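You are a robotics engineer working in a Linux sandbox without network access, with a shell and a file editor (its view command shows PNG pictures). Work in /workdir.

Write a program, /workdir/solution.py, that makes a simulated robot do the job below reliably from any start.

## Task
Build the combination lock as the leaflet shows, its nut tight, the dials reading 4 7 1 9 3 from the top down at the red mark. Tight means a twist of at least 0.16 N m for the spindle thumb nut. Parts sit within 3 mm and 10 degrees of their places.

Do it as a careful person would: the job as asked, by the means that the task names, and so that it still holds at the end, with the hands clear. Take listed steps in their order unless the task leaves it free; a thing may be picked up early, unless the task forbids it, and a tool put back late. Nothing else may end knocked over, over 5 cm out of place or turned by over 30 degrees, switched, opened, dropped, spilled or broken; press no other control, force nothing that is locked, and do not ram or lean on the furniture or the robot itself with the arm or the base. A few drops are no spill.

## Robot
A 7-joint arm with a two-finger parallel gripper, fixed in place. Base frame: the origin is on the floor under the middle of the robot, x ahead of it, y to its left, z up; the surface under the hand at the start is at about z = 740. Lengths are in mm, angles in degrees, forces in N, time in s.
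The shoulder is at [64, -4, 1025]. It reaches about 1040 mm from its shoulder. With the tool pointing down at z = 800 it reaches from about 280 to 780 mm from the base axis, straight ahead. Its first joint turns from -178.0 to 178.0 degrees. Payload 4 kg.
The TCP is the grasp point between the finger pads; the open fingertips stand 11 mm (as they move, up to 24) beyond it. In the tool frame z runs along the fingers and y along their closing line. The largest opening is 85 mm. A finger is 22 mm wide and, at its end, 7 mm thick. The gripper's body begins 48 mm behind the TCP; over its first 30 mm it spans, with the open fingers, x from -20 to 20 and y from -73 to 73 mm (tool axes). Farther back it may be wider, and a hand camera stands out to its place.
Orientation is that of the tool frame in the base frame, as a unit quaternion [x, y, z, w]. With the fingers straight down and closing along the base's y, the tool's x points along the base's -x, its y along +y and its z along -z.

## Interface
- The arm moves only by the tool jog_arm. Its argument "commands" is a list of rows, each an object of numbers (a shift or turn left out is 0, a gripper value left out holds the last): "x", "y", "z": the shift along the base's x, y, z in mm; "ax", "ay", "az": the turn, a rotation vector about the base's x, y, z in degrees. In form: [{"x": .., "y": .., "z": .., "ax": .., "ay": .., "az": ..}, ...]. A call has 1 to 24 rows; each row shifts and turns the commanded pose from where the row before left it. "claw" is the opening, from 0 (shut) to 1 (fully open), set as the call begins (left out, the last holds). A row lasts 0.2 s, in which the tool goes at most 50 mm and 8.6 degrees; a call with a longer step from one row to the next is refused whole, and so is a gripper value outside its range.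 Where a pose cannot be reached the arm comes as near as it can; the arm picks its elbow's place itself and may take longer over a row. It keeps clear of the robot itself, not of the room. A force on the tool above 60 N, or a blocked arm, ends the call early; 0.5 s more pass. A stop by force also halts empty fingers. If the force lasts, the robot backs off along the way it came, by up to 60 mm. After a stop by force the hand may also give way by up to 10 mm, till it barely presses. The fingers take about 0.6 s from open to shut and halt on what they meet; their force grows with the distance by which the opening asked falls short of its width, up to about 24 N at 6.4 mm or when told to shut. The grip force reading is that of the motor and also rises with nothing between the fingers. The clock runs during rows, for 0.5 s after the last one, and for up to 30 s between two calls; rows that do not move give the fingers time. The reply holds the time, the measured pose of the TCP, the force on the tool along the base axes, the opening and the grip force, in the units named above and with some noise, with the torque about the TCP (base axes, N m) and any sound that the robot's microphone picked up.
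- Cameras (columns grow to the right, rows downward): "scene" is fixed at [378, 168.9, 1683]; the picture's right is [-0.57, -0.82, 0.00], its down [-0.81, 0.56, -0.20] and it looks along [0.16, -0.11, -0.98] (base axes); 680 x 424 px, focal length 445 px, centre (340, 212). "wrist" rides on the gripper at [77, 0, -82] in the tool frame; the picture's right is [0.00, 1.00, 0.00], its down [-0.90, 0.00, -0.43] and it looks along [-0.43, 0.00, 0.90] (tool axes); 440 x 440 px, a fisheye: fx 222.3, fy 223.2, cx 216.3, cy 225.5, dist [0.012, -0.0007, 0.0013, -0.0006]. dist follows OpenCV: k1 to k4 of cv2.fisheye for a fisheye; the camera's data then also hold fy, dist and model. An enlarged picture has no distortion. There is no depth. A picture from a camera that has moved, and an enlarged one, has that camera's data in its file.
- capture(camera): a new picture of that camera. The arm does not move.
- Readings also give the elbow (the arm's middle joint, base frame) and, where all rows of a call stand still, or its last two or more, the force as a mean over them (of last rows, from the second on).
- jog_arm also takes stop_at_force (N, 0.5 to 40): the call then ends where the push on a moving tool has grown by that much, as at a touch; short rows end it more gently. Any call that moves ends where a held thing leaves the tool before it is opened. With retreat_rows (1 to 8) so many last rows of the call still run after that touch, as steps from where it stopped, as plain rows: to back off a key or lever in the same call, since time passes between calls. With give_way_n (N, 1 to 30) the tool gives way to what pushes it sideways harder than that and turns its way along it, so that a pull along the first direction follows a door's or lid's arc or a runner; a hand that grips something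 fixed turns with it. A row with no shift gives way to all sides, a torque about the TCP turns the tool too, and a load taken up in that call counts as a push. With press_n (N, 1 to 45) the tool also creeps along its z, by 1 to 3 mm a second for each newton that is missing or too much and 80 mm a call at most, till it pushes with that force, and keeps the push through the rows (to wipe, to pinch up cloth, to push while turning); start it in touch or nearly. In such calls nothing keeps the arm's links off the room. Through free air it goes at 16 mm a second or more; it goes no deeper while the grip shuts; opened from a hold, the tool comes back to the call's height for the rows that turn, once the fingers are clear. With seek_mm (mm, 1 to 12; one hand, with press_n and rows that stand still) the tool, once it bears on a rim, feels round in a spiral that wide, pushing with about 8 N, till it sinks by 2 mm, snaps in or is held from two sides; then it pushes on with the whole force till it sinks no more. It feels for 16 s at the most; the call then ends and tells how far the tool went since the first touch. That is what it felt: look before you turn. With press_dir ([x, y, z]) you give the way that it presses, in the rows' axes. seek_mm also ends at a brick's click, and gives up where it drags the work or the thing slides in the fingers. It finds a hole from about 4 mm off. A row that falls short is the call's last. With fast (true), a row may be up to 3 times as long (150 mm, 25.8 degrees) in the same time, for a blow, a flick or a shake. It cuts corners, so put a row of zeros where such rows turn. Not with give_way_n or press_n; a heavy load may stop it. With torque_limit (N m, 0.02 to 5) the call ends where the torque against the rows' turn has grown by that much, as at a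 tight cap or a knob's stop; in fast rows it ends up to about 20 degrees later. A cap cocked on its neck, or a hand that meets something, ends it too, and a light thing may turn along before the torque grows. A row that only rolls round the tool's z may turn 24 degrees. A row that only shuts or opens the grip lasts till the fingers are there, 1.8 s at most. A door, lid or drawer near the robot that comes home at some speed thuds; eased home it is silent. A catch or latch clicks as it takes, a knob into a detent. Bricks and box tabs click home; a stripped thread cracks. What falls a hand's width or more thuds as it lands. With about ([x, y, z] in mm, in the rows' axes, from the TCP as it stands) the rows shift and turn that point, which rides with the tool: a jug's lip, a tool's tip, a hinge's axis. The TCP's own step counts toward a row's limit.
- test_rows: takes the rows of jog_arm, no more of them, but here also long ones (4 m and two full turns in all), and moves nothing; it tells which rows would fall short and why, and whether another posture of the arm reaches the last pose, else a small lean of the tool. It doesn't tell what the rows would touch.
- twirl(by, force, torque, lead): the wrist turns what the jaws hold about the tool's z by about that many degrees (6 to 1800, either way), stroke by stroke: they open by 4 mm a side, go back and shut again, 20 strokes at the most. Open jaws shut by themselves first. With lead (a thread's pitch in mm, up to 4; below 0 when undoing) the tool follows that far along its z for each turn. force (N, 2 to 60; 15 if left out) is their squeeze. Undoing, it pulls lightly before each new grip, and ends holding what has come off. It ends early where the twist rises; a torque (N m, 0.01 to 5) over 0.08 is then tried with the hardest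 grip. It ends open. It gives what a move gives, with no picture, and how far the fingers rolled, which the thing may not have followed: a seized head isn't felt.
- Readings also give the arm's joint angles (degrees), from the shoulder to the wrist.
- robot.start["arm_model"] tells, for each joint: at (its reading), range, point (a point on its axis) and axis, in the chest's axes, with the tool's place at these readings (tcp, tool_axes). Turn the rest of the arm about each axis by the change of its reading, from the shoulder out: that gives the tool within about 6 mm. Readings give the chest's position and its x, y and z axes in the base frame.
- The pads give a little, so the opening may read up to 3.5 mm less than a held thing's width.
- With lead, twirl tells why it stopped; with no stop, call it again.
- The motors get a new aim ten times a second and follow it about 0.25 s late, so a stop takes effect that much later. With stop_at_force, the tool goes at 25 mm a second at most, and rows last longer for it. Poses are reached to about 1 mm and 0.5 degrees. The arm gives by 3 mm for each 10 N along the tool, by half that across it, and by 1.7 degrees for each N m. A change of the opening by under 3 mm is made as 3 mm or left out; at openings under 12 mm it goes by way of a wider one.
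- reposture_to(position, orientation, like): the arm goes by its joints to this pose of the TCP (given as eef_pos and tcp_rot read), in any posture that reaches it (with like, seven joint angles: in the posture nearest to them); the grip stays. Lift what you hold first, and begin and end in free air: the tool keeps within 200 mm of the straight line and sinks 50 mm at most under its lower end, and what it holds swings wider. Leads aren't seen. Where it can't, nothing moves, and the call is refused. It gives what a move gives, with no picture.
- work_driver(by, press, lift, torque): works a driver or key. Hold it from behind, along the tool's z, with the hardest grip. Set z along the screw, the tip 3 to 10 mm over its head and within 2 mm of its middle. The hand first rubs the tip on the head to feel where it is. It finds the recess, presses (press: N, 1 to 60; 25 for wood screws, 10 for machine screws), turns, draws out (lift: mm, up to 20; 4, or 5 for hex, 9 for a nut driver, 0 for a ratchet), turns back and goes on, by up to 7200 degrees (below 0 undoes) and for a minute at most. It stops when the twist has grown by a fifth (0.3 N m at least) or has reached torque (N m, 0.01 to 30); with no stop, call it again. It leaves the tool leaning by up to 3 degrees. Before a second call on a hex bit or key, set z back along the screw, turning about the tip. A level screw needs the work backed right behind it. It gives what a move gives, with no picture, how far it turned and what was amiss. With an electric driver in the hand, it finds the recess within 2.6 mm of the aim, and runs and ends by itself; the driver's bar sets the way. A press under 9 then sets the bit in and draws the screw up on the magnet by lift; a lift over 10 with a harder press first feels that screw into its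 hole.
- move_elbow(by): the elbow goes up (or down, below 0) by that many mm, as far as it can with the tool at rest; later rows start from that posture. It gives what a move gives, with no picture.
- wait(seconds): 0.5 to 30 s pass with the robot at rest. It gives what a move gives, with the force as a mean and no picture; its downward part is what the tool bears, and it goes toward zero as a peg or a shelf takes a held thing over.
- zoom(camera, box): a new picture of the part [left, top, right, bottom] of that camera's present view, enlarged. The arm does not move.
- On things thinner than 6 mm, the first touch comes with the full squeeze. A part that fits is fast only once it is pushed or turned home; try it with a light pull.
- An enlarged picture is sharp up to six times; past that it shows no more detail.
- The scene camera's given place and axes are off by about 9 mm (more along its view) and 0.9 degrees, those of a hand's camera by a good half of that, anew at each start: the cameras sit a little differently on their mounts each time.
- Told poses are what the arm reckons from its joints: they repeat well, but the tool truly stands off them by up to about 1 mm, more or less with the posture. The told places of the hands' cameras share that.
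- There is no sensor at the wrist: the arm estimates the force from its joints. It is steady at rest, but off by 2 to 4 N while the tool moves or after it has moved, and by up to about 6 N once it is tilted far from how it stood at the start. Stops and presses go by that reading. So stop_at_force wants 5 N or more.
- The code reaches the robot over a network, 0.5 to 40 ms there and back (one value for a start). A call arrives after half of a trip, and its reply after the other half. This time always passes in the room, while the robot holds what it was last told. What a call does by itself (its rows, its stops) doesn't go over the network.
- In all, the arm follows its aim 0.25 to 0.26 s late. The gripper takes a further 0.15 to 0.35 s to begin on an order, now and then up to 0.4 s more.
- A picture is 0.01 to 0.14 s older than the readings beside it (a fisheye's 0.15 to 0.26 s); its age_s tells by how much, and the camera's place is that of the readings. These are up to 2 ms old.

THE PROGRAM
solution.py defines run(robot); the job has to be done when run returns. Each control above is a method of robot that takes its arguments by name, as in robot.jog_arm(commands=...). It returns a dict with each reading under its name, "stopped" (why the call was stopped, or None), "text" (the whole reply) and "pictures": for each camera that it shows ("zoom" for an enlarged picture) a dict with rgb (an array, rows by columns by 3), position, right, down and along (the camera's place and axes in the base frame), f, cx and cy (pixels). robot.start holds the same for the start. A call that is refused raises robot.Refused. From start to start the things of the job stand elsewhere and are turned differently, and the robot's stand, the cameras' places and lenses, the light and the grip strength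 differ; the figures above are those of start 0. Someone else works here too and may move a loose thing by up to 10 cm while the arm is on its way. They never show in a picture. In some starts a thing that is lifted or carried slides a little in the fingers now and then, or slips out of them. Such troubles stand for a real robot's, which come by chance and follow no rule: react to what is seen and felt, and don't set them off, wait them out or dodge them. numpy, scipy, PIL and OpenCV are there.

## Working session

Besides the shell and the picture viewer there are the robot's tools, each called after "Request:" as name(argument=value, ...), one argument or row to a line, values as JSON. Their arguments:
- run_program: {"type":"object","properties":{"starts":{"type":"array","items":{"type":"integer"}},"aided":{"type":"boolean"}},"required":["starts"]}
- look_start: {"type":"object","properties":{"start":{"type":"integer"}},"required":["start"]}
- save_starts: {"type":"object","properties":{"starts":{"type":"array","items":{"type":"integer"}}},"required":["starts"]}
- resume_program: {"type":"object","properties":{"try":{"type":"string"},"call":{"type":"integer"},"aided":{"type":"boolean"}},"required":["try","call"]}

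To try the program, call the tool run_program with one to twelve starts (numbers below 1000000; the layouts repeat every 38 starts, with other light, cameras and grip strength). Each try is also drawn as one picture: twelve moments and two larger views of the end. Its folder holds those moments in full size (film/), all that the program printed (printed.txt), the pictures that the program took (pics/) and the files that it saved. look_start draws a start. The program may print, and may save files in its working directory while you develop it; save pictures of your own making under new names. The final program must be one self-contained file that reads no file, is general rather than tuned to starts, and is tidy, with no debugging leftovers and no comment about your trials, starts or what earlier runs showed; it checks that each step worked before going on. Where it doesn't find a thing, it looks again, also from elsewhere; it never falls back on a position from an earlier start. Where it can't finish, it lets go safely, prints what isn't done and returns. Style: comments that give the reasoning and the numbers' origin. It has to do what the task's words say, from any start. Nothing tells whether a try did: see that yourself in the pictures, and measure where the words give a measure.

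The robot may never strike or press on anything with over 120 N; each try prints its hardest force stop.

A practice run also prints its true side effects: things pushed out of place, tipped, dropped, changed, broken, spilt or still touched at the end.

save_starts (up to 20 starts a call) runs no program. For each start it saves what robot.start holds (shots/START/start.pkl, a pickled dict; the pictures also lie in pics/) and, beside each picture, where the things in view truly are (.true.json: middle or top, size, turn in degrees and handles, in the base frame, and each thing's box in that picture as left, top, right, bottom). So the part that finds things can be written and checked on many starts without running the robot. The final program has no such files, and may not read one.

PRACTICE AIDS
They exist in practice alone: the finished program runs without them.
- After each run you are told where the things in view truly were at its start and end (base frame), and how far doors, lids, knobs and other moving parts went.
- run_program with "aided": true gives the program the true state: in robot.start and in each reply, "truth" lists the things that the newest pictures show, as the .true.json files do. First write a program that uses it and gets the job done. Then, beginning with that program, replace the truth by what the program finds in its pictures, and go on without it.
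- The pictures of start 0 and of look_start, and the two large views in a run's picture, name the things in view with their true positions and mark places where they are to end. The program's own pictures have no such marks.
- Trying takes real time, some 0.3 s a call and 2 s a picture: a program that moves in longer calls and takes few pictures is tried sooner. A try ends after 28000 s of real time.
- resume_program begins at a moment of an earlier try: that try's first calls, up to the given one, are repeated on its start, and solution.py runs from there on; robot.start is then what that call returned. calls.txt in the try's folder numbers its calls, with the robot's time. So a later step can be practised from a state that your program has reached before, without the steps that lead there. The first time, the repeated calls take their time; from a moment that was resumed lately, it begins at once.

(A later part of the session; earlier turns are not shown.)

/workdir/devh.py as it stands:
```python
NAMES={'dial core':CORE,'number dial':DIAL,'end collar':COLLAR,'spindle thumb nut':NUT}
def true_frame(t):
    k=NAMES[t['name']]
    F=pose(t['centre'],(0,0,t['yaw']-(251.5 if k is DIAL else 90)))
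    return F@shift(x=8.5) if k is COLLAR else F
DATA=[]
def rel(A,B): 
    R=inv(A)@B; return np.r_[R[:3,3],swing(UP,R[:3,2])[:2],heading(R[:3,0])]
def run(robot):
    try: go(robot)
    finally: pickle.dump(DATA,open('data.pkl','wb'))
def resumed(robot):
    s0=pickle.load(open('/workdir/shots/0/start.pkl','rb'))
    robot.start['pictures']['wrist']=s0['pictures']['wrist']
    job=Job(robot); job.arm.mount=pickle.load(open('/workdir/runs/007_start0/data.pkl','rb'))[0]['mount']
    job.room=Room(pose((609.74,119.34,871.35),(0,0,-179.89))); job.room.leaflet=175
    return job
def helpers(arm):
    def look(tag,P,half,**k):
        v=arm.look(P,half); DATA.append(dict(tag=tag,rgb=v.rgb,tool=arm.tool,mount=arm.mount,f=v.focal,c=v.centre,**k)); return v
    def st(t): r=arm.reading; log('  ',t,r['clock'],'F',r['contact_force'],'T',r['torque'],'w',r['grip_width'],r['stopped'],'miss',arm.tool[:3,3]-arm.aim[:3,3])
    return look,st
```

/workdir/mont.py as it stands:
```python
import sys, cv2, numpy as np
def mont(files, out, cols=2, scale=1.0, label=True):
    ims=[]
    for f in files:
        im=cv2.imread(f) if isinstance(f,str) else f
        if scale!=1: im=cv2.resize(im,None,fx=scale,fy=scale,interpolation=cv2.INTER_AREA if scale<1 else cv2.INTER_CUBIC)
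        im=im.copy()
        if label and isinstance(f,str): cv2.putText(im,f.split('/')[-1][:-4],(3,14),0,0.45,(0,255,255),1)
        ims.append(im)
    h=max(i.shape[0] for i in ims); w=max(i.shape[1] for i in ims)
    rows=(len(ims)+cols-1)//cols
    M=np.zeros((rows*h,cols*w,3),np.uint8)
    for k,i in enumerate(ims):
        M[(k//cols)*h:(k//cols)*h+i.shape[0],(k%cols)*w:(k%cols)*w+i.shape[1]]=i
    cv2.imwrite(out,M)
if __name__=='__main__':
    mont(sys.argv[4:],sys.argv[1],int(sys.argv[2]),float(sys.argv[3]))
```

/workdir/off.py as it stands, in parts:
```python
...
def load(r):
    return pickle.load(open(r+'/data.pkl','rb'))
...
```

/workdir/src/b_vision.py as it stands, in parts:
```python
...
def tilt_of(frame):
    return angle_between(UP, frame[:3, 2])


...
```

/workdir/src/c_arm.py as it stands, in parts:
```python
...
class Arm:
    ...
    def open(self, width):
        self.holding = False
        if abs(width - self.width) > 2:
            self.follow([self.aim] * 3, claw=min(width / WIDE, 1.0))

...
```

```bash
cd /workdir && sed -n 330,640p src/d_job.py; echo ------; cat devrun.py; echo -----; cat e13.py; echo -----; cat mk.sh brief.sh dm.py off.py ed.py; cat src/dev.py
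```

```text
                 if room.off_axis(spot) > 125 and 430 < norm((spot - self.arm.shoulder)[:2]) < 660
                 and all(norm(spot - other.middle) > other.kind.span + kind.span + 25 for other in room.parts if other is not part)]
        spots.sort(key=lambda spot: norm(spot - near))
        # Let go leaning by up to 64 degrees, every part falls flat. Failing that, it is stood on its rim.
        for tilt, spot in product((0, 15, 35, 55, 90), spots[:8]):
            options = []
            for turn in range(0, 360, 30):
                frame = spin(turn)
                frame = turned(frame, tilt * unit(swing(-(frame @ inv(hold))[:3, 2], UP)))
                frame[:3, 3] = spot + half_height(kind, frame) * UP
                tool = frame @ inv(hold)
                if kind is COLLAR and frame[2, 0] > 0.3:    # it would land on its loop
                    break
                # Where the part has slid up, the fingertips would touch down first.
                tool[2, 3] += max(0, spot[2] + 1.5 - apply(tool, tips(girth(kind, hold)))[:, 2].min())
                if tilt_of(tool @ FLIP) < 62 and self.room_for(tool, kind, hold, part) > 0.7:
                    options.append((abs(self.arm.joints(tool)[6]), turn, tool))
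            if options:
                return min(options)[2]
        return None


# ---------------------------------------------------------------------------------- the job

TWISTS = (0.25, 0.21, 0.18)     # N m, all above the 0.16 asked for; the lower ones in case the pads slip first


class Job:
    """Goes through the leaflet's steps, and mends what goes wrong on the way."""

    def __init__(self, robot):
        self.robot, self.arm = robot, Arm(robot)
        self.scout = Scout(self.arm)
        self.room = self.planner = None
        self.steps = list(leaflet_steps())      # those still to do
        self.hold = None            # the held part's frame in the tool's
        self.goes_left = 0          # how often this hold may still be tried at the spindle
        self.lost_near = None       # where to begin looking for parts that are unaccounted for
        self.on_spindle = False     # whether the step's part may be on the spindle
        self.felt_seat = False      # whether it was felt to reach its seat

    def build(self):
        self.persist("finding the spindle", self.get_bearings)
        while self.steps:
            step = self.steps[0]
            self.persist(step.name, lambda: self.advance(step))
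            self.room.stack = min(step.seat, THREAD_END_Z) + step.kind.height - SEAT_Z
            self.steps.pop(0)

    def persist(self, name, action):
        """Repeats an action till it reports success, backing off after each trouble."""
        troubled = False
        for _ in range(16):
            try:
                if troubled:
                    self.back_off()
                troubled = False
                if action():
                    return
            except (Trouble, self.robot.Refused) as trouble:
                print(f"{name}: {trouble}")
                troubled = True
                if isinstance(trouble, Slipped):
                    self.lost_near = self.arm.tool[:3, 3]
                    self.on_spindle = self.room.off_axis(self.lost_near) < 60
        raise GiveUp(f"{name}: too many tries")

    def back_off(self):
        """Leaves the spindle, or whatever is under the hand, straight upward."""
        arm = self.arm
        if arm.width <= THINNEST:       # the fingers may have closed on the spindle
            arm.open(THINNEST + 2 * SIDE_GAP)
        top = self.room.cruise if self.room else HIGH
        if arm.aim[2, 3] < top and not arm.move(arm.drawn_in(shift(z=top - arm.aim[2, 3]) @ arm.aim), step=10):
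            self.scout.go_home(heading(arm.tool[:3, 3]))

    def get_bearings(self):
        self.scout.find_spindle(self.robot.start["pictures"]["scene"])
        self.scout.find_leaflet()
        self.room = self.scout.room
        self.planner = Planner(self.arm, self.room)
        self.lost_near = apply(self.room.board, (TILE / 2, TILE / 2, 0))
        return True

    def advance(self, step):
        """One go at getting the step's part into its place. True once it is seen to be there."""
        if not self.arm.holding:
            part = self.inspect(step) if self.on_spindle else None
            if part and step.kind is NUT:
                return self.tighten(step, part)
            if part and self.in_place(step, part.frame):
                self.on_spindle = False
                return True
            self.on_spindle = part is not None
            part, hold, self.goes_left = self.choose(step, part)
            if not self.pick(part, hold):
                return False
        if self.goes_left and self.planner.fits_spindle(step, self.hold):
            self.goes_left -= 1
            self.put_on(step)
        else:
            self.set_down(step.kind)
        return False

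    def in_place(self, step, frame):
        """Within the task's 3 mm and 10 degrees, with some to spare for the measurement."""
        place = self.planner.place(step)
        return abs(frame[2, 3] - place[2, 3]) < 2.4 and (step.kind is not DIAL or norm(turn_between(place, frame)) < 8)

    def inspect(self, step):
        """The step's part as it sits on the spindle, at whatever height, or None if it isn't on it."""
        kind, felt_seat, self.felt_seat = step.kind, self.felt_seat, False
        lowest = THREAD_END_Z if kind is NUT else step.seat
        guesses = [self.planner.place(step, height) for height in np.arange(lowest, lowest + 13 if felt_seat else 2, 3)]
        middle, span = (guesses[0][:3, 3] + guesses[-1][:3, 3]) / 2, guesses[-1][2, 3] - guesses[0][2, 3]
        self.arm.open(WIDE)
        for tool in islice(self.scout.inspection_poses(), 3):
            self.scout.travel(tool)
            seen = measure_part([self.arm.look(middle, 24 + span / 2.5)], kind, guesses, 2.5, (0.5, 0.5, 3, 3, 3))
            if seen.fit > FAIR_FIT and seen.frame[2, 3] > guesses[0][2, 3] - 3 and (seen.read or kind is not DIAL):
                return Part(kind, seen.frame)
        return Part(kind, self.planner.place(step)) if felt_seat else None

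    def choose(self, step, part):
        """The part to take next, if none is given, its hold, and how often to try that at the spindle."""
        room, planner = self.room, self.planner
        if part:
            hold = planner.spindle_hold(part, step)
            if hold is None:
                raise GiveUp(f"the {step.kind.name} sits wrongly on the spindle and can't be taken off")
            return part, hold, 2
        self.scout.survey(self.lost_near, [later.kind for later in self.steps])
        parts = sorted((part for part in room.parts if part.kind is step.kind),
                       key=lambda part: (part.failures, room.off_axis(part.middle)))
        for straight, part in product((True, False), parts):
            hold = planner.straight_hold(part, step) if straight else planner.moving_hold(part)
            if hold is not None:
                return part, hold, 2 if straight else 0
        raise GiveUp(f"no {step.kind.name} " + ("can be reached" if parts else "was found"))

    def pick(self, part, hold):
        """Takes a part after a last look. False if it has moved, so that another hold is needed."""
        arm, room, kind = self.arm, self.room, part.kind
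        arm.open(opening(kind, hold))
        if self.on_spindle:
            tool = part.frame @ inv(hold)
            way = [shift(z=room.spindle[2, 3] + HOVER + kind.height / 2 - part.middle[2]) @ tool, tool]
            self.scout.travel(way[0])
        else:
            self.scout.travel(approach(part.frame @ inv(hold))[0])
            view = arm.look(part.middle, kind.radius + 10)
            seen = measure_part([view], kind, [part.frame], 8, (2, 2, 2, 2, 2))
            if seen.fit < FAIR_FIT:
                self.forget(part.middle, 1)
                raise Trouble(f"the {kind.name} isn't where it was")
            before, part.frame = part.frame, room.laid(kind, seen.frame, view.eye)
            if norm(part.middle - before[:3, 3]) > 3 or norm(turn_between(before, part.frame)) > 8:
                return False
            way = approach(part.frame @ inv(hold))[1:]
        arm.settle(way[0])
        part.failures += 1
        if not arm.follow([p for a, b in zip(way, way[1:]) for p in arm.path(a, b, step=4)], stop_at_force=10):
            self.forget(part.middle, 140)       # whatever was shoved here came from up to 100 mm away
            raise Trouble(f"the fingers met something on their way to the {kind.name}")
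        arm.shut()
        # The pads give by up to 3.5 mm, and a core's lugs add 4 mm.
        if not -4 < arm.width - girth(kind, hold) < 5:
            arm.open(opening(kind, hold))
            raise Trouble(f"the fingers didn't close on the {kind.name}")
        self.hold, self.on_spindle = hold, False
        if part in room.parts:
            room.parts.remove(part)
        if not arm.follow([p for a, b in zip(way[::-1], way[-2::-1]) for p in arm.path(a, b, step=8)]):
            raise Trouble(f"the {kind.name} didn't come up freely")
        return True

    def forget(self, point, within):
        """Has the parts round a point looked for anew."""
        self.room.parts = [part for part in self.room.parts if norm(part.middle - point) > within]
        self.lost_near = point

    def set_down(self, kind):
        """Lays the held part on a free spot and looks how it lies."""
        arm = self.arm
        tool = self.planner.resting_pose(kind, self.hold, arm.tool[:3, 3])
        if tool is None:
            raise GiveUp("there is no free spot on the board")
        way = approach(tool)
        self.scout.travel(way[0])
        arm.follow(way[1:3])
        arm.move(shift(z=-1) @ tool, step=2, stop_at_force=7)
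        arm.open(opening(kind, self.hold))
        arm.follow(way[-2::-1])
        arm.open(WIDE)
        self.lost_near = (tool @ self.hold)[:3, 3]
        self.scout.identify(self.lost_near, [kind])

    def put_on(self, step):
        """Measures how the part sits in the fingers, slides it down the spindle and lets go."""
        arm, kind, planner = self.arm, step.kind, self.planner
        self.scout.travel(planner.place(step, HOVER) @ inv(self.hold))
        # Between the pads a part can only slide and pitch.
        guesses = [arm.tool @ turned(self.hold, (0, pitch, 0)) for pitch in (0, -12, 12)]
        seen = measure_part([arm.look(guesses[0][:3, 3], kind.radius + 9)], kind, guesses, 7)
        if seen.fit < FAIR_FIT:
            raise Trouble(f"the {kind.name} can't be made out in the fingers")
        # One picture tells a tilt no better than to 2 degrees, so a smaller one is taken as none.
        tilt = swing(seen.frame[:3, 2], guesses[0][:3, 2])
        self.hold = inv(arm.tool) @ (turned(seen.frame, tilt) if norm(tilt) < 2.5 else seen.frame)
        if not planner.fits_spindle(step, self.hold):
            raise Trouble(f"the {kind.name} has turned in the fingers")

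        def tool_at(height):
            return planner.place(step, height) @ inv(self.hold)

        def height():
            return apply(inv(self.room.spindle) @ arm.tool, self.hold[:3, 3])[2] - kind.height / 2

        lowest = step.seat + planner.shortfall(step, self.hold)
        arm.settle(tool_at(4))
        arm.move(tool_at(lowest - (2 if kind is NUT else 0.3)), step=2.5, stop_at_force=10)
        if height() > lowest + (1.2 if kind is NUT else 2.5):
            arm.seek()
        if height() > lowest + (1.2 if kind is NUT else 2.5):
            raise Trouble(f"the {kind.name} doesn't go down to its seat")
        self.on_spindle = self.felt_seat = True
        if kind is NUT:
            self.twirl(360, TWISTS[0])
        else:
            arm.open(opening(kind, self.hold))
        arm.move(arm.drawn_in(shift(z=self.room.cruise - arm.aim[2, 3]) @ arm.aim), step=15)

    def twirl(self, angle, twist):
        """Turns the nut, and tells whether the twist was reached."""
        self.arm.holding = False
        reply = self.arm.note(self.robot.twirl(by=angle, lead=np.copysign(PITCH, angle), torque=twist), lost_aim=True)
        return "twist" in (reply["stopped"] or "")

    def tighten(self, step, nut):
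        """Runs the nut down from where it is seen to sit. True once it is down and has twice borne the twist."""
        arm = self.arm
        to_go = apply(inv(self.room.spindle), nut.middle)[2] - NUT.height / 2 - THREAD_END_Z
        hold = self.planner.spindle_hold(Part(NUT, self.planner.place(step)), step)
        tool = self.planner.place(step, THREAD_END_Z + max(to_go, 0) + 1) @ inv(hold)
        arm.open(opening(NUT, hold))
        self.scout.travel(shift(z=HOVER + 5) @ tool)
        arm.settle(shift(z=NUT.height) @ tool)
        if not arm.move(tool, step=3, stop_at_force=10):
            raise Trouble("the fingers met the nut from above")
        tight = False
        if to_go > 1.5:
            self.twirl(min(900, 360 * to_go / PITCH), TWISTS[0])
        else:
            for twist in TWISTS:
                tight = self.twirl(450 if twist == TWISTS[0] else 90, twist) and self.twirl(90, twist)
                if tight:
                    break
        self.felt_seat = True
        arm.move(arm.drawn_in(shift(z=self.room.cruise - arm.aim[2, 3]) @ arm.aim), step=15)
        return tight

    def check(self):
        """Reads the finished lock; returns the names of the dials that don't show their digit at the mark."""
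        self.arm.open(WIDE)
        wrong = [step for step in leaflet_steps() if step.kind is DIAL]
        for tool in islice(self.scout.inspection_poses(), 2):
            if wrong:
                self.scout.travel(tool)
                view = self.arm.look(apply(self.room.spindle, (0, 0, SEAT_Z + 2.5 * LEVEL)), 36)
                wrong = [step for step in wrong if norm(turn_between(
                    self.planner.place(step), read_dial(view, self.planner.place(step))[0])) > 10]
        return [step.name for step in wrong]

    def leave(self):
        """Puts down what is held and takes the hand away."""
        try:
            self.back_off()
            if self.arm.holding:
                self.set_down(self.steps[0].kind)
                self.back_off()
            self.arm.open(WIDE)
            if self.room:
                self.scout.travel(self.scout.overhead(0.75 * self.room.spindle[:3, 3], HIGH))
        except (Trouble, GiveUp, self.robot.Refused) as trouble:
            print(f"leaving: {trouble}")


def run(robot):
    job = Job(robot)
    try:
        job.build()
        wrong = job.check()
        print("Not at the red mark: " + ", ".join(wrong) if wrong else "The lock is built and its nut is tight.")
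    except (Trouble, GiveUp, robot.Refused) as reason:
        print(f"Stopped, {reason}. Not done: " + (", ".join(step.name for step in job.steps) or "the last check"))
    job.leave()
------
# ---- instrumentation
import traceback
DATA=[]; STACK=[]; OUT=[]
def rel(A,B):
    R=inv(A)@B; return np.r_[R[:3,3],swing(UP,R[:3,2])[:2],heading(R[:3,0])]
def dlog(*a): OUT.append(' '.join(str(x) for x in a))
def traced(cls,name,show=None):
    f=getattr(cls,name)
    def g(self,*a,**k):
        STACK.append(name); t0=time.process_time()
        try:
            r=f(self,*a,**k)
            if show: dlog('  '*len(STACK)+name,show(self,r,*a),f'[{time.process_time()-t0:.1f}s]')
            return r
        except Exception as e:
            if show: dlog('  '*len(STACK)+name,'RAISED',repr(e),'| stopped:',JOB[0].arm.reading['stopped'],'w',JOB[0].arm.width,'at',JOB[0].arm.tool[:3,3],'t',JOB[0].arm.reading['clock'],JOB[0].arm.reading['joint angles'])
            raise
        finally: STACK.pop()
    setattr(cls,name,g)
JOB=[]
def fr(F): return f'{F[:3,3].round(1)} tilt {tilt_of(F):.1f} yaw {heading(F[:3,0]):.1f}'
def hd(H): return 'None' if H is None else f'{H[:3,3].round(1)} pitch {np.degrees(np.arctan2(-H[0,2],-H[2,2])):.1f} roll {np.degrees(np.arcsin(H[1,2])):.1f} side {heading(H[0,:2]):.0f}'
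_look=Arm.look
def look(self,P,half):
    v=_look(self,P,half); v.index=len(DATA)
    DATA.append(dict(tag=STACK[-1] if STACK else '',jpg=cv2.imencode('.png',v.rgb)[1],tool=self.tool,mount=self.mount,f=v.focal,c=v.centre,P=P,half=half,t=self.reading['clock'],calls=[],width=self.width)); return v
Arm.look=look
_mp=measure_part
def measure_part(views,kind,guesses,*a):
    r=_mp(views,kind,guesses,*a)
    DATA[views[-1].index]['calls'].append(dict(views=[v.index for v in views],kind=kind.name,guesses=guesses if len(guesses)<40 else guesses[0][:3,3],args=a,frame=r.frame,fit=r.fit,read=r.read))
    if STACK[-1]!='identify' or r.fit>.45: dlog('  '*len(STACK)+f'  see#{[v.index for v in views]}',kind.name,fr(r.frame),f'fit {r.fit:.2f}',r.read,'' if STACK[-1]=='identify' else rel(guesses[0],r.frame).round(1))
    return r
_init=Job.__init__
def init(self,robot): JOB.append(self); _init(self,robot)
Job.__init__=init
_follow=Arm.follow
def follow(self,poses,**k):
    r=_follow(self,poses,**k)
    if not r: dlog('  '*len(STACK)+'  short',self.tool[:3,3].round(1),'to',poses[-1][:3,3].round(1),self.reading['contact_force'],(self.reading['stopped'] or '')[:70],self.reading['joint angles'])
    return r
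Arm.follow=follow
traced(Scout,'calibrate',lambda s,r,g:f'{r} {fr(s.room.spindle)}')
traced(Scout,'find_spindle'); traced(Scout,'find_leaflet',lambda s,r:s.room.leaflet)
traced(Scout,'survey',lambda s,r,*a:f'{len(s.room.parts)} parts')
traced(Scout,'identify',lambda s,r,p,m:f'{p.round()} -> {len(s.room.parts)}')
traced(Scout,'go_home',lambda s,r,t:s.arm.reading['joint angles'])
traced(Arm,'seek',lambda s,r:f'{s.tool[:3,3]} {s.reading["stopped"]}')
traced(Job,'choose',lambda s,r,step,p:f'{step.name} {fr(r[0].frame)} hold {hd(r[1])} goes {r[2]}')
traced(Job,'pick',lambda s,r,p,h:f'{r} w {s.arm.width} t {s.arm.reading["clock"]} q {s.arm.reading["joint angles"]}')
traced(Job,'put_on',lambda s,r,st:f'{hd(s.hold)}')
traced(Job,'set_down',lambda s,r,k:'')
traced(Job,'inspect',lambda s,r,st:r and rel(s.planner.place(st),r.frame).round(1))
traced(Job,'twirl',lambda s,r,a,t:f'{a:.0f} {t} {r} rolled {s.arm.reading.get("fingers rolled")} {s.arm.reading["stopped"]} {s.arm.tool[:3,3]}')
traced(Job,'tighten',lambda s,r,*a:r); traced(Job,'check',lambda s,r:r); traced(Job,'back_off',lambda s,r:s.arm.reading['clock'])
_run=run
def run(robot):
    try: _run(robot)
    except Exception: print(traceback.format_exc())
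    finally:
        room=JOB[0].scout.room
        DATA.append(dict(tag='end',spindle=room and room.spindle,leaflet=room and room.leaflet))
        pickle.dump(DATA,open('data.pkl','wb')); open('log.txt','w').write('\n'.join(OUT)+'\n')
-----
# flipping experiment
LIE=[False]
_mp2=measure_part
def measure_part(views,kind,guesses,*a):
    lie=LIE[0] and kind in (DIAL,COLLAR)
    r=_mp2(views,kind,[g@FLIP for g in guesses] if lie else guesses,*a)
    return r._replace(frame=r.frame@FLIP) if lie else r
def _run(robot):
    job=Job(robot); job.get_bearings(); room=job.room; need=[s.kind for s in job.steps]
    job.scout.survey(job.lost_near,need)
    def right(kind,part):
        for n in range(7):
            print(kind.name,'lie',LIE[0],fr(part.frame),'t',job.arm.reading['clock'])
            if room.lies_flat(kind,part.frame) and tilt_of(part.frame)<10: return part
            hold=job.planner.moving_hold(part); print('   hold',hd(hold))
            if hold is None: return None
            try:
                if not job.pick(part,hold): continue
                job.set_down(kind)
            except Trouble as e: print('   trouble',e); job.back_off()
            job.scout.survey(job.lost_near,need)
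            part=min([p for p in room.parts if p.kind is kind],key=lambda p:norm(p.middle-job.lost_near))
    for kind in (DIAL,COLLAR):
        part=min([p for p in room.parts if p.kind is kind],key=lambda p:room.off_axis(p.middle))
        for lie in (True,False):
            LIE[0]=lie; part.frame=part.frame@FLIP
            part=right(kind,part)
            if part is None: break
    for kind in (CORE,NUT):
        part=min([p for p in room.parts if p.kind is kind],key=lambda p:room.off_axis(p.middle))
        part.frame=part.frame@FLIP; hold=job.planner.moving_hold(part); part.frame=part.frame@FLIP
        print(kind.name,hd(hold))
        if job.pick(part,hold@FLIP):
            job.hold=hold; job.set_down(kind); job.scout.survey(job.lost_near,need)
            right(kind,min([p for p in room.parts if p.kind is kind],key=lambda p:norm(p.middle-job.lost_near)))
-----
cat src/a_head.py src/b_vision.py src/c_arm.py src/d_job.py src/dev.py $1 > solution.py
#!/bin/sh
# condensed log
for r in "$@"; do echo "=== $r"; python - "$r" <<'PY'
import sys,re
L=open(sys.argv[1]+'/log.txt').read().split('\n')
last=None
for i,l in enumerate(L):
    s=l.strip()
    if s.startswith('see#'):
        m=re.search(r'fit (\d\.\d+) (True|False)( \[.*\])?',s)
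        fit=float(m[1]) if m else 0
        if m and m[3]:
            v=[float(x) for x in m[3].strip(' []').split()]
            if fit<0.6 or m[2]=='False' or max(map(abs,v[:3]))>2 or max(map(abs,v[3:]))>3: print(l[:170])
        elif ',' in s.split(']')[0]: print(l[:170])
        continue
    if s.startswith(('identify','put_on [','pick True','go_home','back_off')) and 'RAISED' not in s: continue
    if s.startswith('choose') and 'goes 2' in s: print(re.sub(r' tilt 0.0 yaw \S+| roll \S+| goes 2.*|hold \[.*?\]','',l)); continue
    if s.startswith('inspect ['):
        v=[float(x) for x in s.split('[')[1].split(']')[0].split()]
        if max(map(abs,v[:3]))<1.7 and max(map(abs,v[3:]))<3: continue
    if s.startswith('seek') and 'sank and bears' in s: print('    seek ok'); continue
    print(l[:230])
PY
done
import sys,pickle,cv2,numpy as np
from mont import mont
# dm.py run idx,idx|tag cols size
D=pickle.load(open(sys.argv[1]+'/data.pkl','rb')); sel=sys.argv[2].split(',')
idx=[int(s) for s in sel] if sel[0].lstrip('-').isdigit() else [i for i,d in enumerate(D) if d['tag'] in sel]
cols=int(sys.argv[3]); S=int(sys.argv[4]); ims=[]
for i in idx:
    im=cv2.imdecode(D[i]['jpg'],1)[...,::-1]; im=cv2.resize(im,(S,S),interpolation=cv2.INTER_AREA if S<im.shape[0] else cv2.INTER_CUBIC)
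    if len(sys.argv)>5: im=(255*(im/255.)**float(sys.argv[5])).astype(np.uint8)
    im=np.ascontiguousarray(im); cv2.putText(im,f'{i} {D[i]["tag"]}',(3,14),0,0.45,(0,255,255),1); ims.append(im)
while len(ims)%cols: ims.append(np.zeros_like(ims[0]))
cv2.imwrite('/tmp/a.png',np.vstack([np.hstack(ims[k:k+cols]) for k in range(0,len(ims),cols)]))
import pickle,json,time,glob,os
exec(open('src/a_head.py').read()+open('src/b_vision.py').read()+open('src/c_arm.py').read())
from mont import mont
np.set_printoptions(suppress=True,precision=2,linewidth=170)
class FR:
    def __init__(s,n): s.start=pickle.load(open(f'shots/{n}/start.pkl','rb'))
def truth(n):
    th={}
    for c in ('scene','wrist'):
        for t in json.load(open(f'shots/{n}/pics/000_{c}.true.json'))['things']: th[(t['name'],tuple(t['centre']))]=t
    return list(th.values())
exec(open('src/d_job.py').read())
exec(open('devh.py').read())
def mkview(d): return View(d['rgb'],d['tool']@d['mount'],d['f'],d['c'])
def load(r):
    return pickle.load(open(r+'/data.pkl','rb'))
def vw(d): return View(cv2.imdecode(d['jpg'],1),d['tool']@d['mount'],d['f'],d['c'])
KIND={k.name:k for k in KINDS}
RUNS=lambda pat='01[5-9]*|0[2-9]*': sorted(r for p in pat.split('|') for r in glob.glob('runs/'+p) if os.path.exists(r+'/log.txt'))
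class F:
    def __init__(s,p): s.p=p; s.s=open(p).read()
    def rep(s,a,b,n=1):
        assert s.s.count(a)==n,(a,s.s.count(a))
        s.s=s.s.replace(a,b); open(s.p,'w').write(s.s)
A,B,C,D=(F(f'/workdir/src/{n}.py') for n in ('a_head','b_vision','c_arm','d_job'))


# ================= development only
import pickle, time
np.set_printoptions(suppress=True, precision=2, linewidth=170)
LOG = []
def log(*a): print(*a, flush=True)
```

```bash
cd /workdir && for s in 0 7 11 13; do echo "=== $s"; cat runs/020_start$s/printed.txt | head -70; done; ls runs/020_start0
```

```text
=== 0
dial lie True [590.3  13.7 755.4] tilt 180.0 yaw -177.7 t 90.8
   hold [ 8.2  0.  22.2] pitch -142.0 roll 0.0 side -36
dial lie True [559.2 -11.2 767.5] tilt 84.1 yaw 20.8 t 149.2
   hold [ 0.   0.  17.3] pitch 90.0 roll -0.0 side -7
dial lie True [541.9 -23.8 755.4] tilt 0.0 yaw -117.3 t 201.4
dial lie False [541.9 -23.8 755.4] tilt 180.0 yaw -117.3 t 201.4
   hold [ 8.2  0.  22.2] pitch -142.0 roll 0.0 side 36
dial lie False [ 537.6 -106.5  755.4] tilt 0.0 yaw 38.8 t 733.2
collar lie True [511.5 196.6 757.6] tilt 180.0 yaw 45.5 t 733.2
   hold [ 6.9  0.  20.5] pitch -142.0 roll 0.0 side 171
collar lie True [535.7  39.1 767.9] tilt 90.2 yaw -158.4 t 818.6
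   hold None
core [ 8.1  0.  22.8] pitch -142.0 roll 0.0 side 99
core lie True [700.8  43.4 755.6] tilt 0.0 yaw 134.3 t 1292.0
nut [ 7.2  0.  21.3] pitch -142.0 roll 0.0 side -27
Traceback (most recent call last):
  File "solution.py", line 1518, in run
    try: _run(robot)
         ~~~~^^^^^^^
  File "solution.py", line 1558, in _run
    right(kind,min([p for p in room.parts if p.kind is kind],key=lambda p:norm(p.middle-job.lost_near)))
               ~~~^^^^^^^^^^^^^^^^^^^^^^^^^^^^^^^^^^^^^^^^^^^^^^^^^^^^^^^^^^^^^^^^^^^^^^^^^^^^^^^^^^^^^
ValueError: min() iterable argument is empty

=== 7
dial lie True [708.8 107.3 755.1] tilt 180.0 yaw -147.5 t 114.9
   hold [ 8.2  0.  22.2] pitch -142.0 roll 0.0 side -0
dial lie True [710.   20.5 755.1] tilt 0.0 yaw 57.9 t 805.3
dial lie False [710.   20.5 755.1] tilt 180.0 yaw 57.9 t 805.3
   hold [ 8.2  0.  22.2] pitch -142.0 roll 0.0 side -108
dial lie False [711.4  19.5 755.1] tilt 0.0 yaw 57.6 t 812.5
collar lie True [527.1 295.9 746.3] tilt 180.0 yaw -87.1 t 812.5
   hold [ 6.9  0.  20.5] pitch -142.0 roll 0.0 side 162
collar lie True [682.   90.9 767.3] tilt 89.9 yaw -167.9 t 1378.9
   hold [ 1.2  8.  14.1] pitch 70.0 roll -0.0 side 72
collar lie True [681.3  90.6 768.2] tilt 90.5 yaw -167.4 t 1389.4
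   hold [-1.2  8.  14.1] pitch -70.0 roll -0.0 side 108
collar lie True [681.4  90.9 767.4] tilt 89.7 yaw -167.6 t 1392.4
   hold [ 1.2  8.  14.1] pitch 70.0 roll -0.0 side 72
collar lie True [648.9  85.6 757.3] tilt 0.0 yaw 89.8 t 1455.4
collar lie False [648.9  85.6 757.3] tilt 180.0 yaw 89.8 t 1455.4
   hold [ 6.9  0.  20.5] pitch -142.0 roll 0.0 side -180
collar lie False [687.3 -50.9 767.5] tilt 89.8 yaw 179.4 t 1550.8
   hold [-1.2 -8.  14.1] pitch -70.0 roll -0.0 side -108
collar lie False [657.1 -53.2 757.3] tilt 0.0 yaw -172.0 t 1581.5
core [ 8.1  0.  22.8] pitch -142.0 roll 0.0 side -72
core lie False [692.9 328.3 755.3] tilt 0.0 yaw 106.5 t 1635.1
nut [ 7.2  0.  21.3] pitch -142.0 roll 0.0 side -171
Traceback (most recent call last):
  File "solution.py", line 1518, in run
    try: _run(robot)
         ~~~~^^^^^^^
  File "solution.py", line 1558, in _run
    right(kind,min([p for p in room.parts if p.kind is kind],key=lambda p:norm(p.middle-job.lost_near)))
               ~~~^^^^^^^^^^^^^^^^^^^^^^^^^^^^^^^^^^^^^^^^^^^^^^^^^^^^^^^^^^^^^^^^^^^^^^^^^^^^^^^^^^^^^
ValueError: min() iterable argument is empty

=== 11
dial lie True [700.6  99.1 755.3] tilt 180.0 yaw -55.3 t 102.0
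   hold [ 8.2  0.  22.2] pitch -142.0 roll 0.0 side 144
dial lie True [669.7  15.  755.3] tilt 0.0 yaw -71.5 t 644.8
dial lie False [669.7  15.  755.3] tilt 180.0 yaw -71.5 t 644.8
   hold [ 8.2  0.  22.2] pitch -142.0 roll 0.0 side 72
dial lie False [670.   15.7 755.3] tilt 0.0 yaw -70.6 t 653.5
collar lie True [522.6 330.8 757.5] tilt 180.0 yaw 1.9 t 653.5
   hold [ 6.9  0.  20.5] pitch -142.0 roll 0.0 side -180
   trouble the arm stopped on its way
collar lie True [522.6 330.8 757.5] tilt 180.0 yaw 1.9 t 1138.0
   hold [ 6.9  0.  20.5] pitch -142.0 roll 0.0 side -180
   trouble the arm stopped on its way
Traceback (most recent call last):
  File "solution.py", line 1518, in run
    try: _run(robot)
         ~~~~^^^^^^^
  File "solution.py", line 1550, in _run
    part=right(kind,part)
  File "solution.py", line 1544, in right
    job.scout.survey(job.lost_near,need)
    ~~~~~~~~~~~~~~~~^^^^^^^^^^^^^^^^^^^^
  File "solution.py", line 1472, in g
    r=f(self,*a,**k)
  File "solution.py", line 962, in survey
    self.travel(self.overhead(place, room.cruise))
    ~~~~~~~~~~~^^^^^^^^^^^^^^^^^^^^^^^^^^^^^^^^^^^
  File "solution.py", line 858, in travel
    raise Trouble("the arm stopped on its way")
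<run_path>.Trouble: the arm stopped on its way

=== 13
dial lie True [636.  113.1 755.5] tilt 180.0 yaw -37.7 t 94.3
   hold [ 8.2  0.  22.2] pitch -142.0 roll 0.0 side 36
dial lie True [651.5  85.1 765.4] tilt 87.0 yaw -162.3 t 137.4
   hold [ 0.   0.  17.3] pitch 70.0 roll -0.0 side 9
dial lie True [650.9  77.  755.5] tilt 0.0 yaw -61.4 t 177.9
dial lie False [650.9  77.  755.5] tilt 180.0 yaw -61.4 t 177.9
   hold [ 8.2  0.  22.2] pitch -142.0 roll 0.0 side 144
dial lie False [650.6  84.8 766.3] tilt 85.8 yaw 169.4 t 229.3
   hold [ 0.   0.  17.3] pitch -90.0 roll -0.0 side -101
dial lie False [646.9  79.1 755.5] tilt 0.0 yaw 178.7 t 262.4
collar lie True [486.9 222.  757.7] tilt 180.0 yaw -174.6 t 262.4
   hold [ 6.9 -8.5 20.5] pitch -142.0 roll 0.0 side 90
   trouble the fingers didn't close on the collar
collar lie True [487.2 221.7 757.7] tilt 180.0 yaw -174.6 t 280.2
   hold [ 6.9 -8.5 20.5] pitch -142.0 roll 0.0 side 90
collar lie True [494.4 225.1 757.7] tilt 180.0 yaw 147.8 t 282.4
   hold [ 6.9  8.5 20.5] pitch -142.0 roll 0.0 side -90
   trouble the fingers didn't close on the collar
collar lie True [494.9 225.2 757.7] tilt 180.0 yaw 146.5 t 305.9
   hold [ 6.9  8.5 20.5] pitch -142.0 roll 0.0 side -90
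collar lie True [503.  225.7 757.7] tilt 180.0 yaw 168.2 t 308.5
   hold [ 6.9  8.5 20.5] pitch -142.0 roll 0.0 side -90
collar lie True [514.5 313.9 767.9] tilt 90.3 yaw -149.9 t 347.7
   hold [ 1.2 -8.  14.1] pitch 70.0 roll -0.0 side -72
collar lie True [512.3 315.3 757.7] tilt 0.0 yaw 147.9 t 384.6
collar lie False [512.3 315.3 757.7] tilt 180.0 yaw 147.9 t 384.6
   hold [ 6.9  8.5 20.5] pitch -142.0 roll 0.0 side -90
collar lie False [515.1 314.9 767.7] tilt 89.4 yaw -151.0 t 436.0
   hold [ 0.6 -8.4 15.7] pitch 70.0 roll -0.0 side -81
   trouble the fingers didn't close on the collar
collar lie False [514.6 315.2 768.9] tilt 89.6 yaw -150.3 t 460.7
   hold [ 0.6 -8.4 15.7] pitch 70.0 roll -0.0 side -81
collar lie False [505.9 310.8 757.7] tilt 0.0 yaw -98.5 t 491.3
core [ 8.1  0.  22.8] pitch -142.0 roll 0.0 side 126
core lie False [600.1 356.9 761.3] tilt 89.6 yaw 35.7 t 617.4
   hold [ 0.   0.  18.1] pitch -90.0 roll -0.0 side -83
core lie False [600.2 356.8 760.9] tilt 89.9 yaw 36.4 t 626.3
   hold [ 0.   0.  18.1] pitch 90.0 roll -0.0 side -97
core lie False [596.5 363.1 755.7] tilt 0.0 yaw -119.6 t 657.1
nut [ 7.2  0.  21.3] pitch -142.0 roll 0.0 side -171
Traceback (most recent call last):
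  File "solution.py", line 1518, in run
    try: _run(robot)
         ~~~~^^^^^^^
  File "solution.py", line 1558, in _run
    right(kind,min([p for p in room.parts if p.kind is kind],key=lambda p:norm(p.middle-job.lost_near)))
               ~~~^^^^^^^^^^^^^^^^^^^^^^^^^^^^^^^^^^^^^^^^^^^^^^^^^^^^^^^^^^^^^^^^^^^^^^^^^^^^^^^^^^^^^
ValueError: min() iterable argument is empty

calls.txt
data.pkl
film
film.png
log.txt
pics
printed.txt
solution.py
```

View /workdir/start0/pics/000_scene.png

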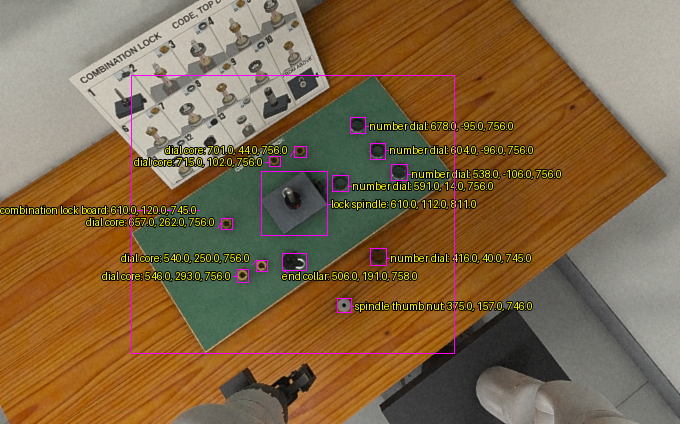

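```bash
cd /workdir && for s in 0 7 11 13; do echo "=== $s"; grep -n -B7 "^set_down" runs/020_start$s/log.txt | grep -E "see#\[[0-9]+, |set_down|short" | cut -c1-200; done; grep -n -A3 -B3 "RAISED" runs/020_start11/log.txt | cut -c1-330 | head -50
```

```text
=== 0
=== 7
=== 11
=== 13
80-    see#[118] dial [670.4  16.  754.9] tilt 0.9 yaw -70.6 fit 0.86 True [  -0.7   -1.     0.3 -175.2   37.3   -0.9]
81-  pick False w 46.4 t 653.5 q [2.2, 45.8, 25.6, 106.9, -92.2, 45.4, -52.2] [0.1s]
82-    short [501.1 324.6 813.9] to [497.  330.  813.5] [-0.7, 1.2, 0.0]  [73.2, 126.1, 153.8, 115.4, -122.0, 117.3, 175.1]
83:  pick RAISED Trouble('the arm stopped on its way') | stopped: None w 46.4 at [501.1 324.6 813.9] t 665.8 [73.2, 126.1, 153.8, 115.4, -122.0, 117.3, 175.1]
84-    short [501.6 326.1 818.9] to [501.1 324.6 926.5] [-0.3, 1.5, -1.6]  [73.1, 125.3, 154.0, 115.2, -121.6, 117.6, 175.4]
85-    go_home [38.8, 13.8, 1.6, 86.0, -0.2, 80.2, -4.4] [0.0s]
86-  back_off 676.2 [0.0s]
--
115-    see#[205] collar [522.9 331.1 757.6] tilt 0.3 yaw 2.2 fit 0.87 True [ 0.3  0.3  0.2 -0.2 -0.2  0.2]
116-  pick True w 34.0 t 1154.5 q [56.3, 42.7, 7.0, 113.6, 95.1, 23.4, 39.8] [0.1s]
117-      short [561.3 -57.1 822. ] to [561.2 -42.1 829.8] [0.1, 0.8, 0.0]  [-25.1, 44.6, -16.3, 88.5, 175.8, -51.8, 175.1]
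118:    identify RAISED Trouble('the arm stopped on its way') | stopped: None w 85.2 at [561.3 -57.1 822. ] t 1180.4 [-25.1, 44.6, -16.3, 88.5, 175.8, -51.8, 175.1]
119:  set_down RAISED Trouble('the arm stopped on its way') | stopped: None w 85.2 at [561.3 -57.1 822. ] t 1180.4 [-25.1, 44.6, -16.3, 88.5, 175.8, -51.8, 175.1]
120-  back_off 1183.5 [0.0s]
121-    short [541.5 -51.7 927. ] to [489.3 -42.9 926.5] [-1.2, 2.5, -1.1]  [-20.0, 32.0, -11.7, 87.5, 175.4, -62.9, 175.2]
122:  survey RAISED Trouble('the arm stopped on its way') | stopped: None w 85.2 at [541.5 -51.7 927. ] t 1184.7 [-20.0, 32.0, -11.7, 87.5, 175.4, -62.9, 175.2]
```

```bash
cd /workdir && sed -n 70,125p runs/020_start11/log.txt | cut -c1-250; grep -c . runs/020_start11/calls.txt; grep -n "move_elbow\|reposture" runs/020_start11/calls.txt | cut -c1-200 | head -20
```

```text
    identify [549. 549. 755.] -> 11 [1.8s]
    identify [ 428. -497.  755.] -> 11 [0.0s]
    identify [ 535. -107.  755.] -> 11 [2.0s]
    identify [360. 170. 755.] -> 11 [2.0s]
      see#[108] core [685.7 210.9 757.8] tilt 5.5 yaw 0.1 fit 0.52 False 
    identify [694. 218. 755.] -> 11 [2.1s]
    identify [ 523. -119.  755.] -> 11 [2.0s]
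    identify [509. -96. 755.] -> 11 [2.1s]
    identify [636. 548. 755.] -> 11 [2.0s]
  survey 11 parts [40.2s]
    see#[118] dial [670.4  16.  754.9] tilt 0.9 yaw -70.6 fit 0.86 True [  -0.7   -1.     0.3 -175.2   37.3   -0.9]
  pick False w 46.4 t 653.5 q [2.2, 45.8, 25.6, 106.9, -92.2, 45.4, -52.2] [0.1s]
    short [501.1 324.6 813.9] to [497.  330.  813.5] [-0.7, 1.2, 0.0]  [73.2, 126.1, 153.8, 115.4, -122.0, 117.3, 175.1]
  pick RAISED Trouble('the arm stopped on its way') | stopped: None w 46.4 at [501.1 324.6 813.9] t 665.8 [73.2, 126.1, 153.8, 115.4, -122.0, 117.3, 175.1]
    short [501.6 326.1 818.9] to [501.1 324.6 926.5] [-0.3, 1.5, -1.6]  [73.1, 125.3, 154.0, 115.2, -121.6, 117.6, 175.4]
    go_home [38.8, 13.8, 1.6, 86.0, -0.2, 80.2, -4.4] [0.0s]
  back_off 676.2 [0.0s]
    identify [698.  85. 755.] -> 11 [1.9s]
    identify [626. 181. 755.] -> 11 [2.1s]
    identify [695. 260. 755.] -> 11 [2.2s]
    identify [ 568. -111.  755.] -> 11 [1.8s]
    identify [692. 178. 755.] -> 11 [2.2s]
    identify [307. 559. 755.] -> 11 [1.9s]
    identify [ 542. -494.  755.] -> 11 [0.0s]
    identify [ 771. -490.  755.] -> 11 [0.0s]
      see#[159] nut [798.8 182.6 738.5] tilt 7.0 yaw 0.0 fit 0.47 True 
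      see#[160] nut [799.2 207.5 739.1] tilt 11.4 yaw -0.4 fit 0.50 True 
    identify [794. 190. 755.] -> 11 [1.3s]
    identify [ 291. -496.  755.] -> 11 [0.0s]
    identify [656. 164. 755.] -> 11 [2.0s]
    identify [450. 607. 755.] -> 11 [2.1s]
    identify [449.  85. 755.] -> 11 [2.0s]
    identify [ 656. -495.  755.] -> 11 [0.0s]
    identify [ 426. -497.  755.] -> 11 [0.0s]
    identify [549. 549. 755.] -> 11 [1.8s]
    identify [ 520. -118.  755.] -> 11 [2.0s]
      see#[194] core [680.1 219.8 787.7] tilt 11.2 yaw -0.1 fit 0.56 False 
      see#[194] nut [669.  219.  764.1] tilt 18.6 yaw 1.5 fit 0.46 True 
      see#[195] core [684.6 238.7 753.4] tilt 3.6 yaw 0.0 fit 0.50 False 
    identify [693. 218. 755.] -> 11 [1.3s]
    identify [509. -95. 755.] -> 11 [1.7s]
    identify [ 535. -107.  755.] -> 11 [1.8s]
    identify [393. 474. 755.] -> 11 [1.7s]
    identify [ 721. -486.  755.] -> 11 [0.0s]
  survey 11 parts [38.8s]
    see#[205] collar [522.9 331.1 757.6] tilt 0.3 yaw 2.2 fit 0.87 True [ 0.3  0.3  0.2 -0.2 -0.2  0.2]
  pick True w 34.0 t 1154.5 q [56.3, 42.7, 7.0, 113.6, 95.1, 23.4, 39.8] [0.1s]
      short [561.3 -57.1 822. ] to [561.2 -42.1 829.8] [0.1, 0.8, 0.0]  [-25.1, 44.6, -16.3, 88.5, 175.8, -51.8, 175.1]
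    identify RAISED Trouble('the arm stopped on its way') | stopped: None w 85.2 at [561.3 -57.1 822. ] t 1180.4 [-25.1, 44.6, -16.3, 88.5, 175.8, -51.8, 175.1]
  set_down RAISED Trouble('the arm stopped on its way') | stopped: None w 85.2 at [561.3 -57.1 822. ] t 1180.4 [-25.1, 44.6, -16.3, 88.5, 175.8, -51.8, 175.1]
  back_off 1183.5 [0.0s]
    short [541.5 -51.7 927. ] to [489.3 -42.9 926.5] [-1.2, 2.5, -1.1]  [-20.0, 32.0, -11.7, 87.5, 175.4, -62.9, 175.2]
  survey RAISED Trouble('the arm stopped on its way') | stopped: None w 85.2 at [541.5 -51.7 927. ] t 1184.7 [-20.0, 32.0, -11.7, 87.5, 175.4, -62.9, 175.2]
535
1:1 8.1 s reposture_to
70:70 128.2 s move_elbow
82:82 153.8 s move_elbow
90:90 170.1 s move_elbow
94:94 178.8 s move_elbow
143:143 282.8 s move_elbow
160:160 311.9 s move_elbow
168:168 332.9 s move_elbow
183:183 371.5 s move_elbow
188:188 387.0 s move_elbow
227:227 468.4 s move_elbow
229:229 469.5 s move_elbow
233:233 480.0 s move_elbow
249:249 514.3 s move_elbow
254:254 531.9 s move_elbow
260:260 546.0 s move_elbow
268:268 564.0 s move_elbow
288:288 610.9 s move_elbow
292:292 619.9 s move_elbow
310:310 676.2 s reposture_to
```

```bash
cd /workdir && cat > t12.py <<'E'
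exec(open('off.py').read())
for s in (0,7,11,13):
    r=f'runs/020_start{s}'; D=load(r)
    print(r)
    for i,d in enumerate(D[:-1]):
        for c in d['calls']:
            if len(c['views'])>1:
                print('  ',c['views'],c['kind'],'P',d['P'].round(),'->',c['frame'][:3,3].round(1),'tilt %.0f'%tilt_of(c['frame']),'fit %.2f'%c['fit'],c['read'],'t',d['t'])
E
python t12.py | awk '{ if ($0 ~ /fit 0\.[4-9]/ || $0 ~ /runs/) print }' | cut -c1-150
```

```text
runs/020_start0
   [27, 28, 29] dial P [555. -16. 768.] -> [559.2 -11.2 767.5] tilt 96 fit 0.62 True t 149.2
   [130, 131, 132] collar P [510.  29. 768.] -> [535.7  39.1 767.9] tilt 90 fit 0.77 True t 793.7
   [134, 135, 136] dial P [507. -20. 756.] -> [504.5 -16.4 767.1] tilt 89 fit 0.68 True t 818.6
   [138, 139, 140] core P [690. -16. 768.] -> [684.  -13.1 760.4] tilt 85 fit 0.56 False t 871.4
   [144, 145, 146] core P [683. -14. 756.] -> [685.5  -8.9 753.1] tilt 32 fit 0.42 False t 894.8
   [185, 186, 187] core P [747. 167. 756.] -> [751.1 151.4 752.9] tilt 64 fit 0.41 False t 1118.0
   [259, 260, 261] nut P [747.  90. 756.] -> [752.1  77.6 752.9] tilt 67 fit 0.42 True t 1503.8
   [262, 263, 264] core P [684. -14. 756.] -> [684.5 -14.1 761.4] tilt 90 fit 0.82 True t 1522.1
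   [265, 266, 267] nut P [748. 109. 756.] -> [752.  108.  754.9] tilt 69 fit 0.41 True t 1538.4
   [270, 271, 272] nut P [748. 166. 756.] -> [747.9 169.5 744.1] tilt 8 fit 0.44 True t 1567.9
   [296, 297] nut P [634. 157. 756.] -> [639.4 166.3 772.3] tilt 72 fit 0.51 True t 1656.9
runs/020_start7
   [30, 31, 32] dial P [700.  85. 768.] -> [705.7  83.9 766.7] tilt 95 fit 0.59 True t 172.3
   [34, 35, 36] dial P [703.  81. 755.] -> [704.8  83.3 764.4] tilt 85 fit 0.43 True t 194.2
   [142, 143, 144] collar P [655.  85. 768.] -> [682.   90.9 767.3] tilt 90 fit 0.74 True t 858.3
   [207, 208, 209] dial P [286. 750. 755.] -> [283.9 726.9 740.8] tilt 117 fit 0.40 False t 1231.6
   [246, 247, 248] dial P [707.  83. 755.] -> [717.3  83.6 766.2] tilt 87 fit 0.63 True t 1455.4
   [259, 260, 261] collar P [697. -46. 755.] -> [687.3 -50.9 767.5] tilt 90 fit 0.85 True t 1550.8
   [308, 309] nut P [846. 207. 755.] -> [864.9 208.1 756.3] tilt 49 fit 0.42 True t 1893.3
   [345, 346] nut P [743. 195. 755.] -> [744.  176.1 782.5] tilt 65 fit 0.41 True t 2070.9
runs/020_start11
   [28, 29, 30] dial P [695.  85. 768.] -> [700.5  83.6 764.5] tilt 88 fit 0.40 True t 153.8
   [97, 98, 99] dial P [549. 549. 755.] -> [546.1 559.3 746.1] tilt 47 fit 0.40 True t 514.3
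   [159, 160] dial P [794. 190. 755.] -> [801.5 168.3 754.4] tilt 114 fit 0.42 False t 874.2
runs/020_start13
   [28, 29, 30] dial P [645.  85. 768.] -> [651.5  85.1 765.4] tilt 93 fit 0.65 True t 137.4
   [34, 35, 36] dial P [645.  85. 768.] -> [650.6  84.8 766.3] tilt 86 fit 0.63 True t 229.3
   [44, 45, 46] collar P [510. 310. 768.] -> [514.5 313.9 767.9] tilt 90 fit 0.88 True t 347.7
   [50, 51, 52] collar P [510. 310. 768.] -> [515.1 314.9 767.7] tilt 89 fit 0.75 True t 436.0
   [57, 58, 59] core P [600. 355. 768.] -> [599.5 358.2 761.2] tilt 80 fit 0.48 True t 541.0
   [79, 80, 81] core P [598. 354. 756.] -> [600.1 356.9 761.3] tilt 90 fit 0.86 True t 617.4
   [113, 114, 115] nut P [745. 207. 756.] -> [746.8 210.2 743.3] tilt 15 fit 0.47 True t 817.6
   [118, 119, 120] nut P [585. 547. 756.] -> [588.5 557.9 748.8] tilt 74 fit 0.44 True t 853.5
   [124, 125, 126] nut P [745. 265. 756.] -> [746.3 269.7 745.8] tilt 13 fit 0.41 True t 887.6
   [127, 128, 129] nut P [511. 548. 756.] -> [505.6 555.9 749.6] tilt 76 fit 0.41 True t 904.0
   [151, 152] nut P [634. 255. 756.] -> [639.7 266.  771.2] tilt 77 fit 0.51 True t 992.8
   [159, 160] nut P [609. 165. 756.] -> [611.8 158.6 773. ] tilt 72 fit 0.43 True t 1035.1
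```

```bash
cd /workdir && sed -n 285,312p runs/020_start11/calls.txt | cut -c1-200; python dm.py runs/020_start0 27,28,29,138,139,140,262,263,264 3 330
```

```text
285 598.9 s zoom
286 604.4 s jog_arm
287 608.8 s jog_arm
288 610.9 s move_elbow
289 610.9 s zoom
290 616.4 s jog_arm
291 618.4 s jog_arm
292 619.9 s move_elbow
293 619.9 s zoom
294 626.9 s jog_arm
295 628.0 s jog_arm
296 628.1 s zoom
297 633.6 s jog_arm
298 635.5 s jog_arm
299 635.5 s zoom
300 641.1 s jog_arm
301 644.8 s jog_arm
302 644.8 s zoom
303 648.7 s jog_arm
304 653.5 s jog_arm
305 653.5 s zoom
306 659.0 s jog_arm
307 664.4 s jog_arm
308 665.8 s jog_arm
309 666.5 s jog_arm
310 676.2 s reposture_to
311 678.3 s jog_arm
312 681.5 s jog_arm
```

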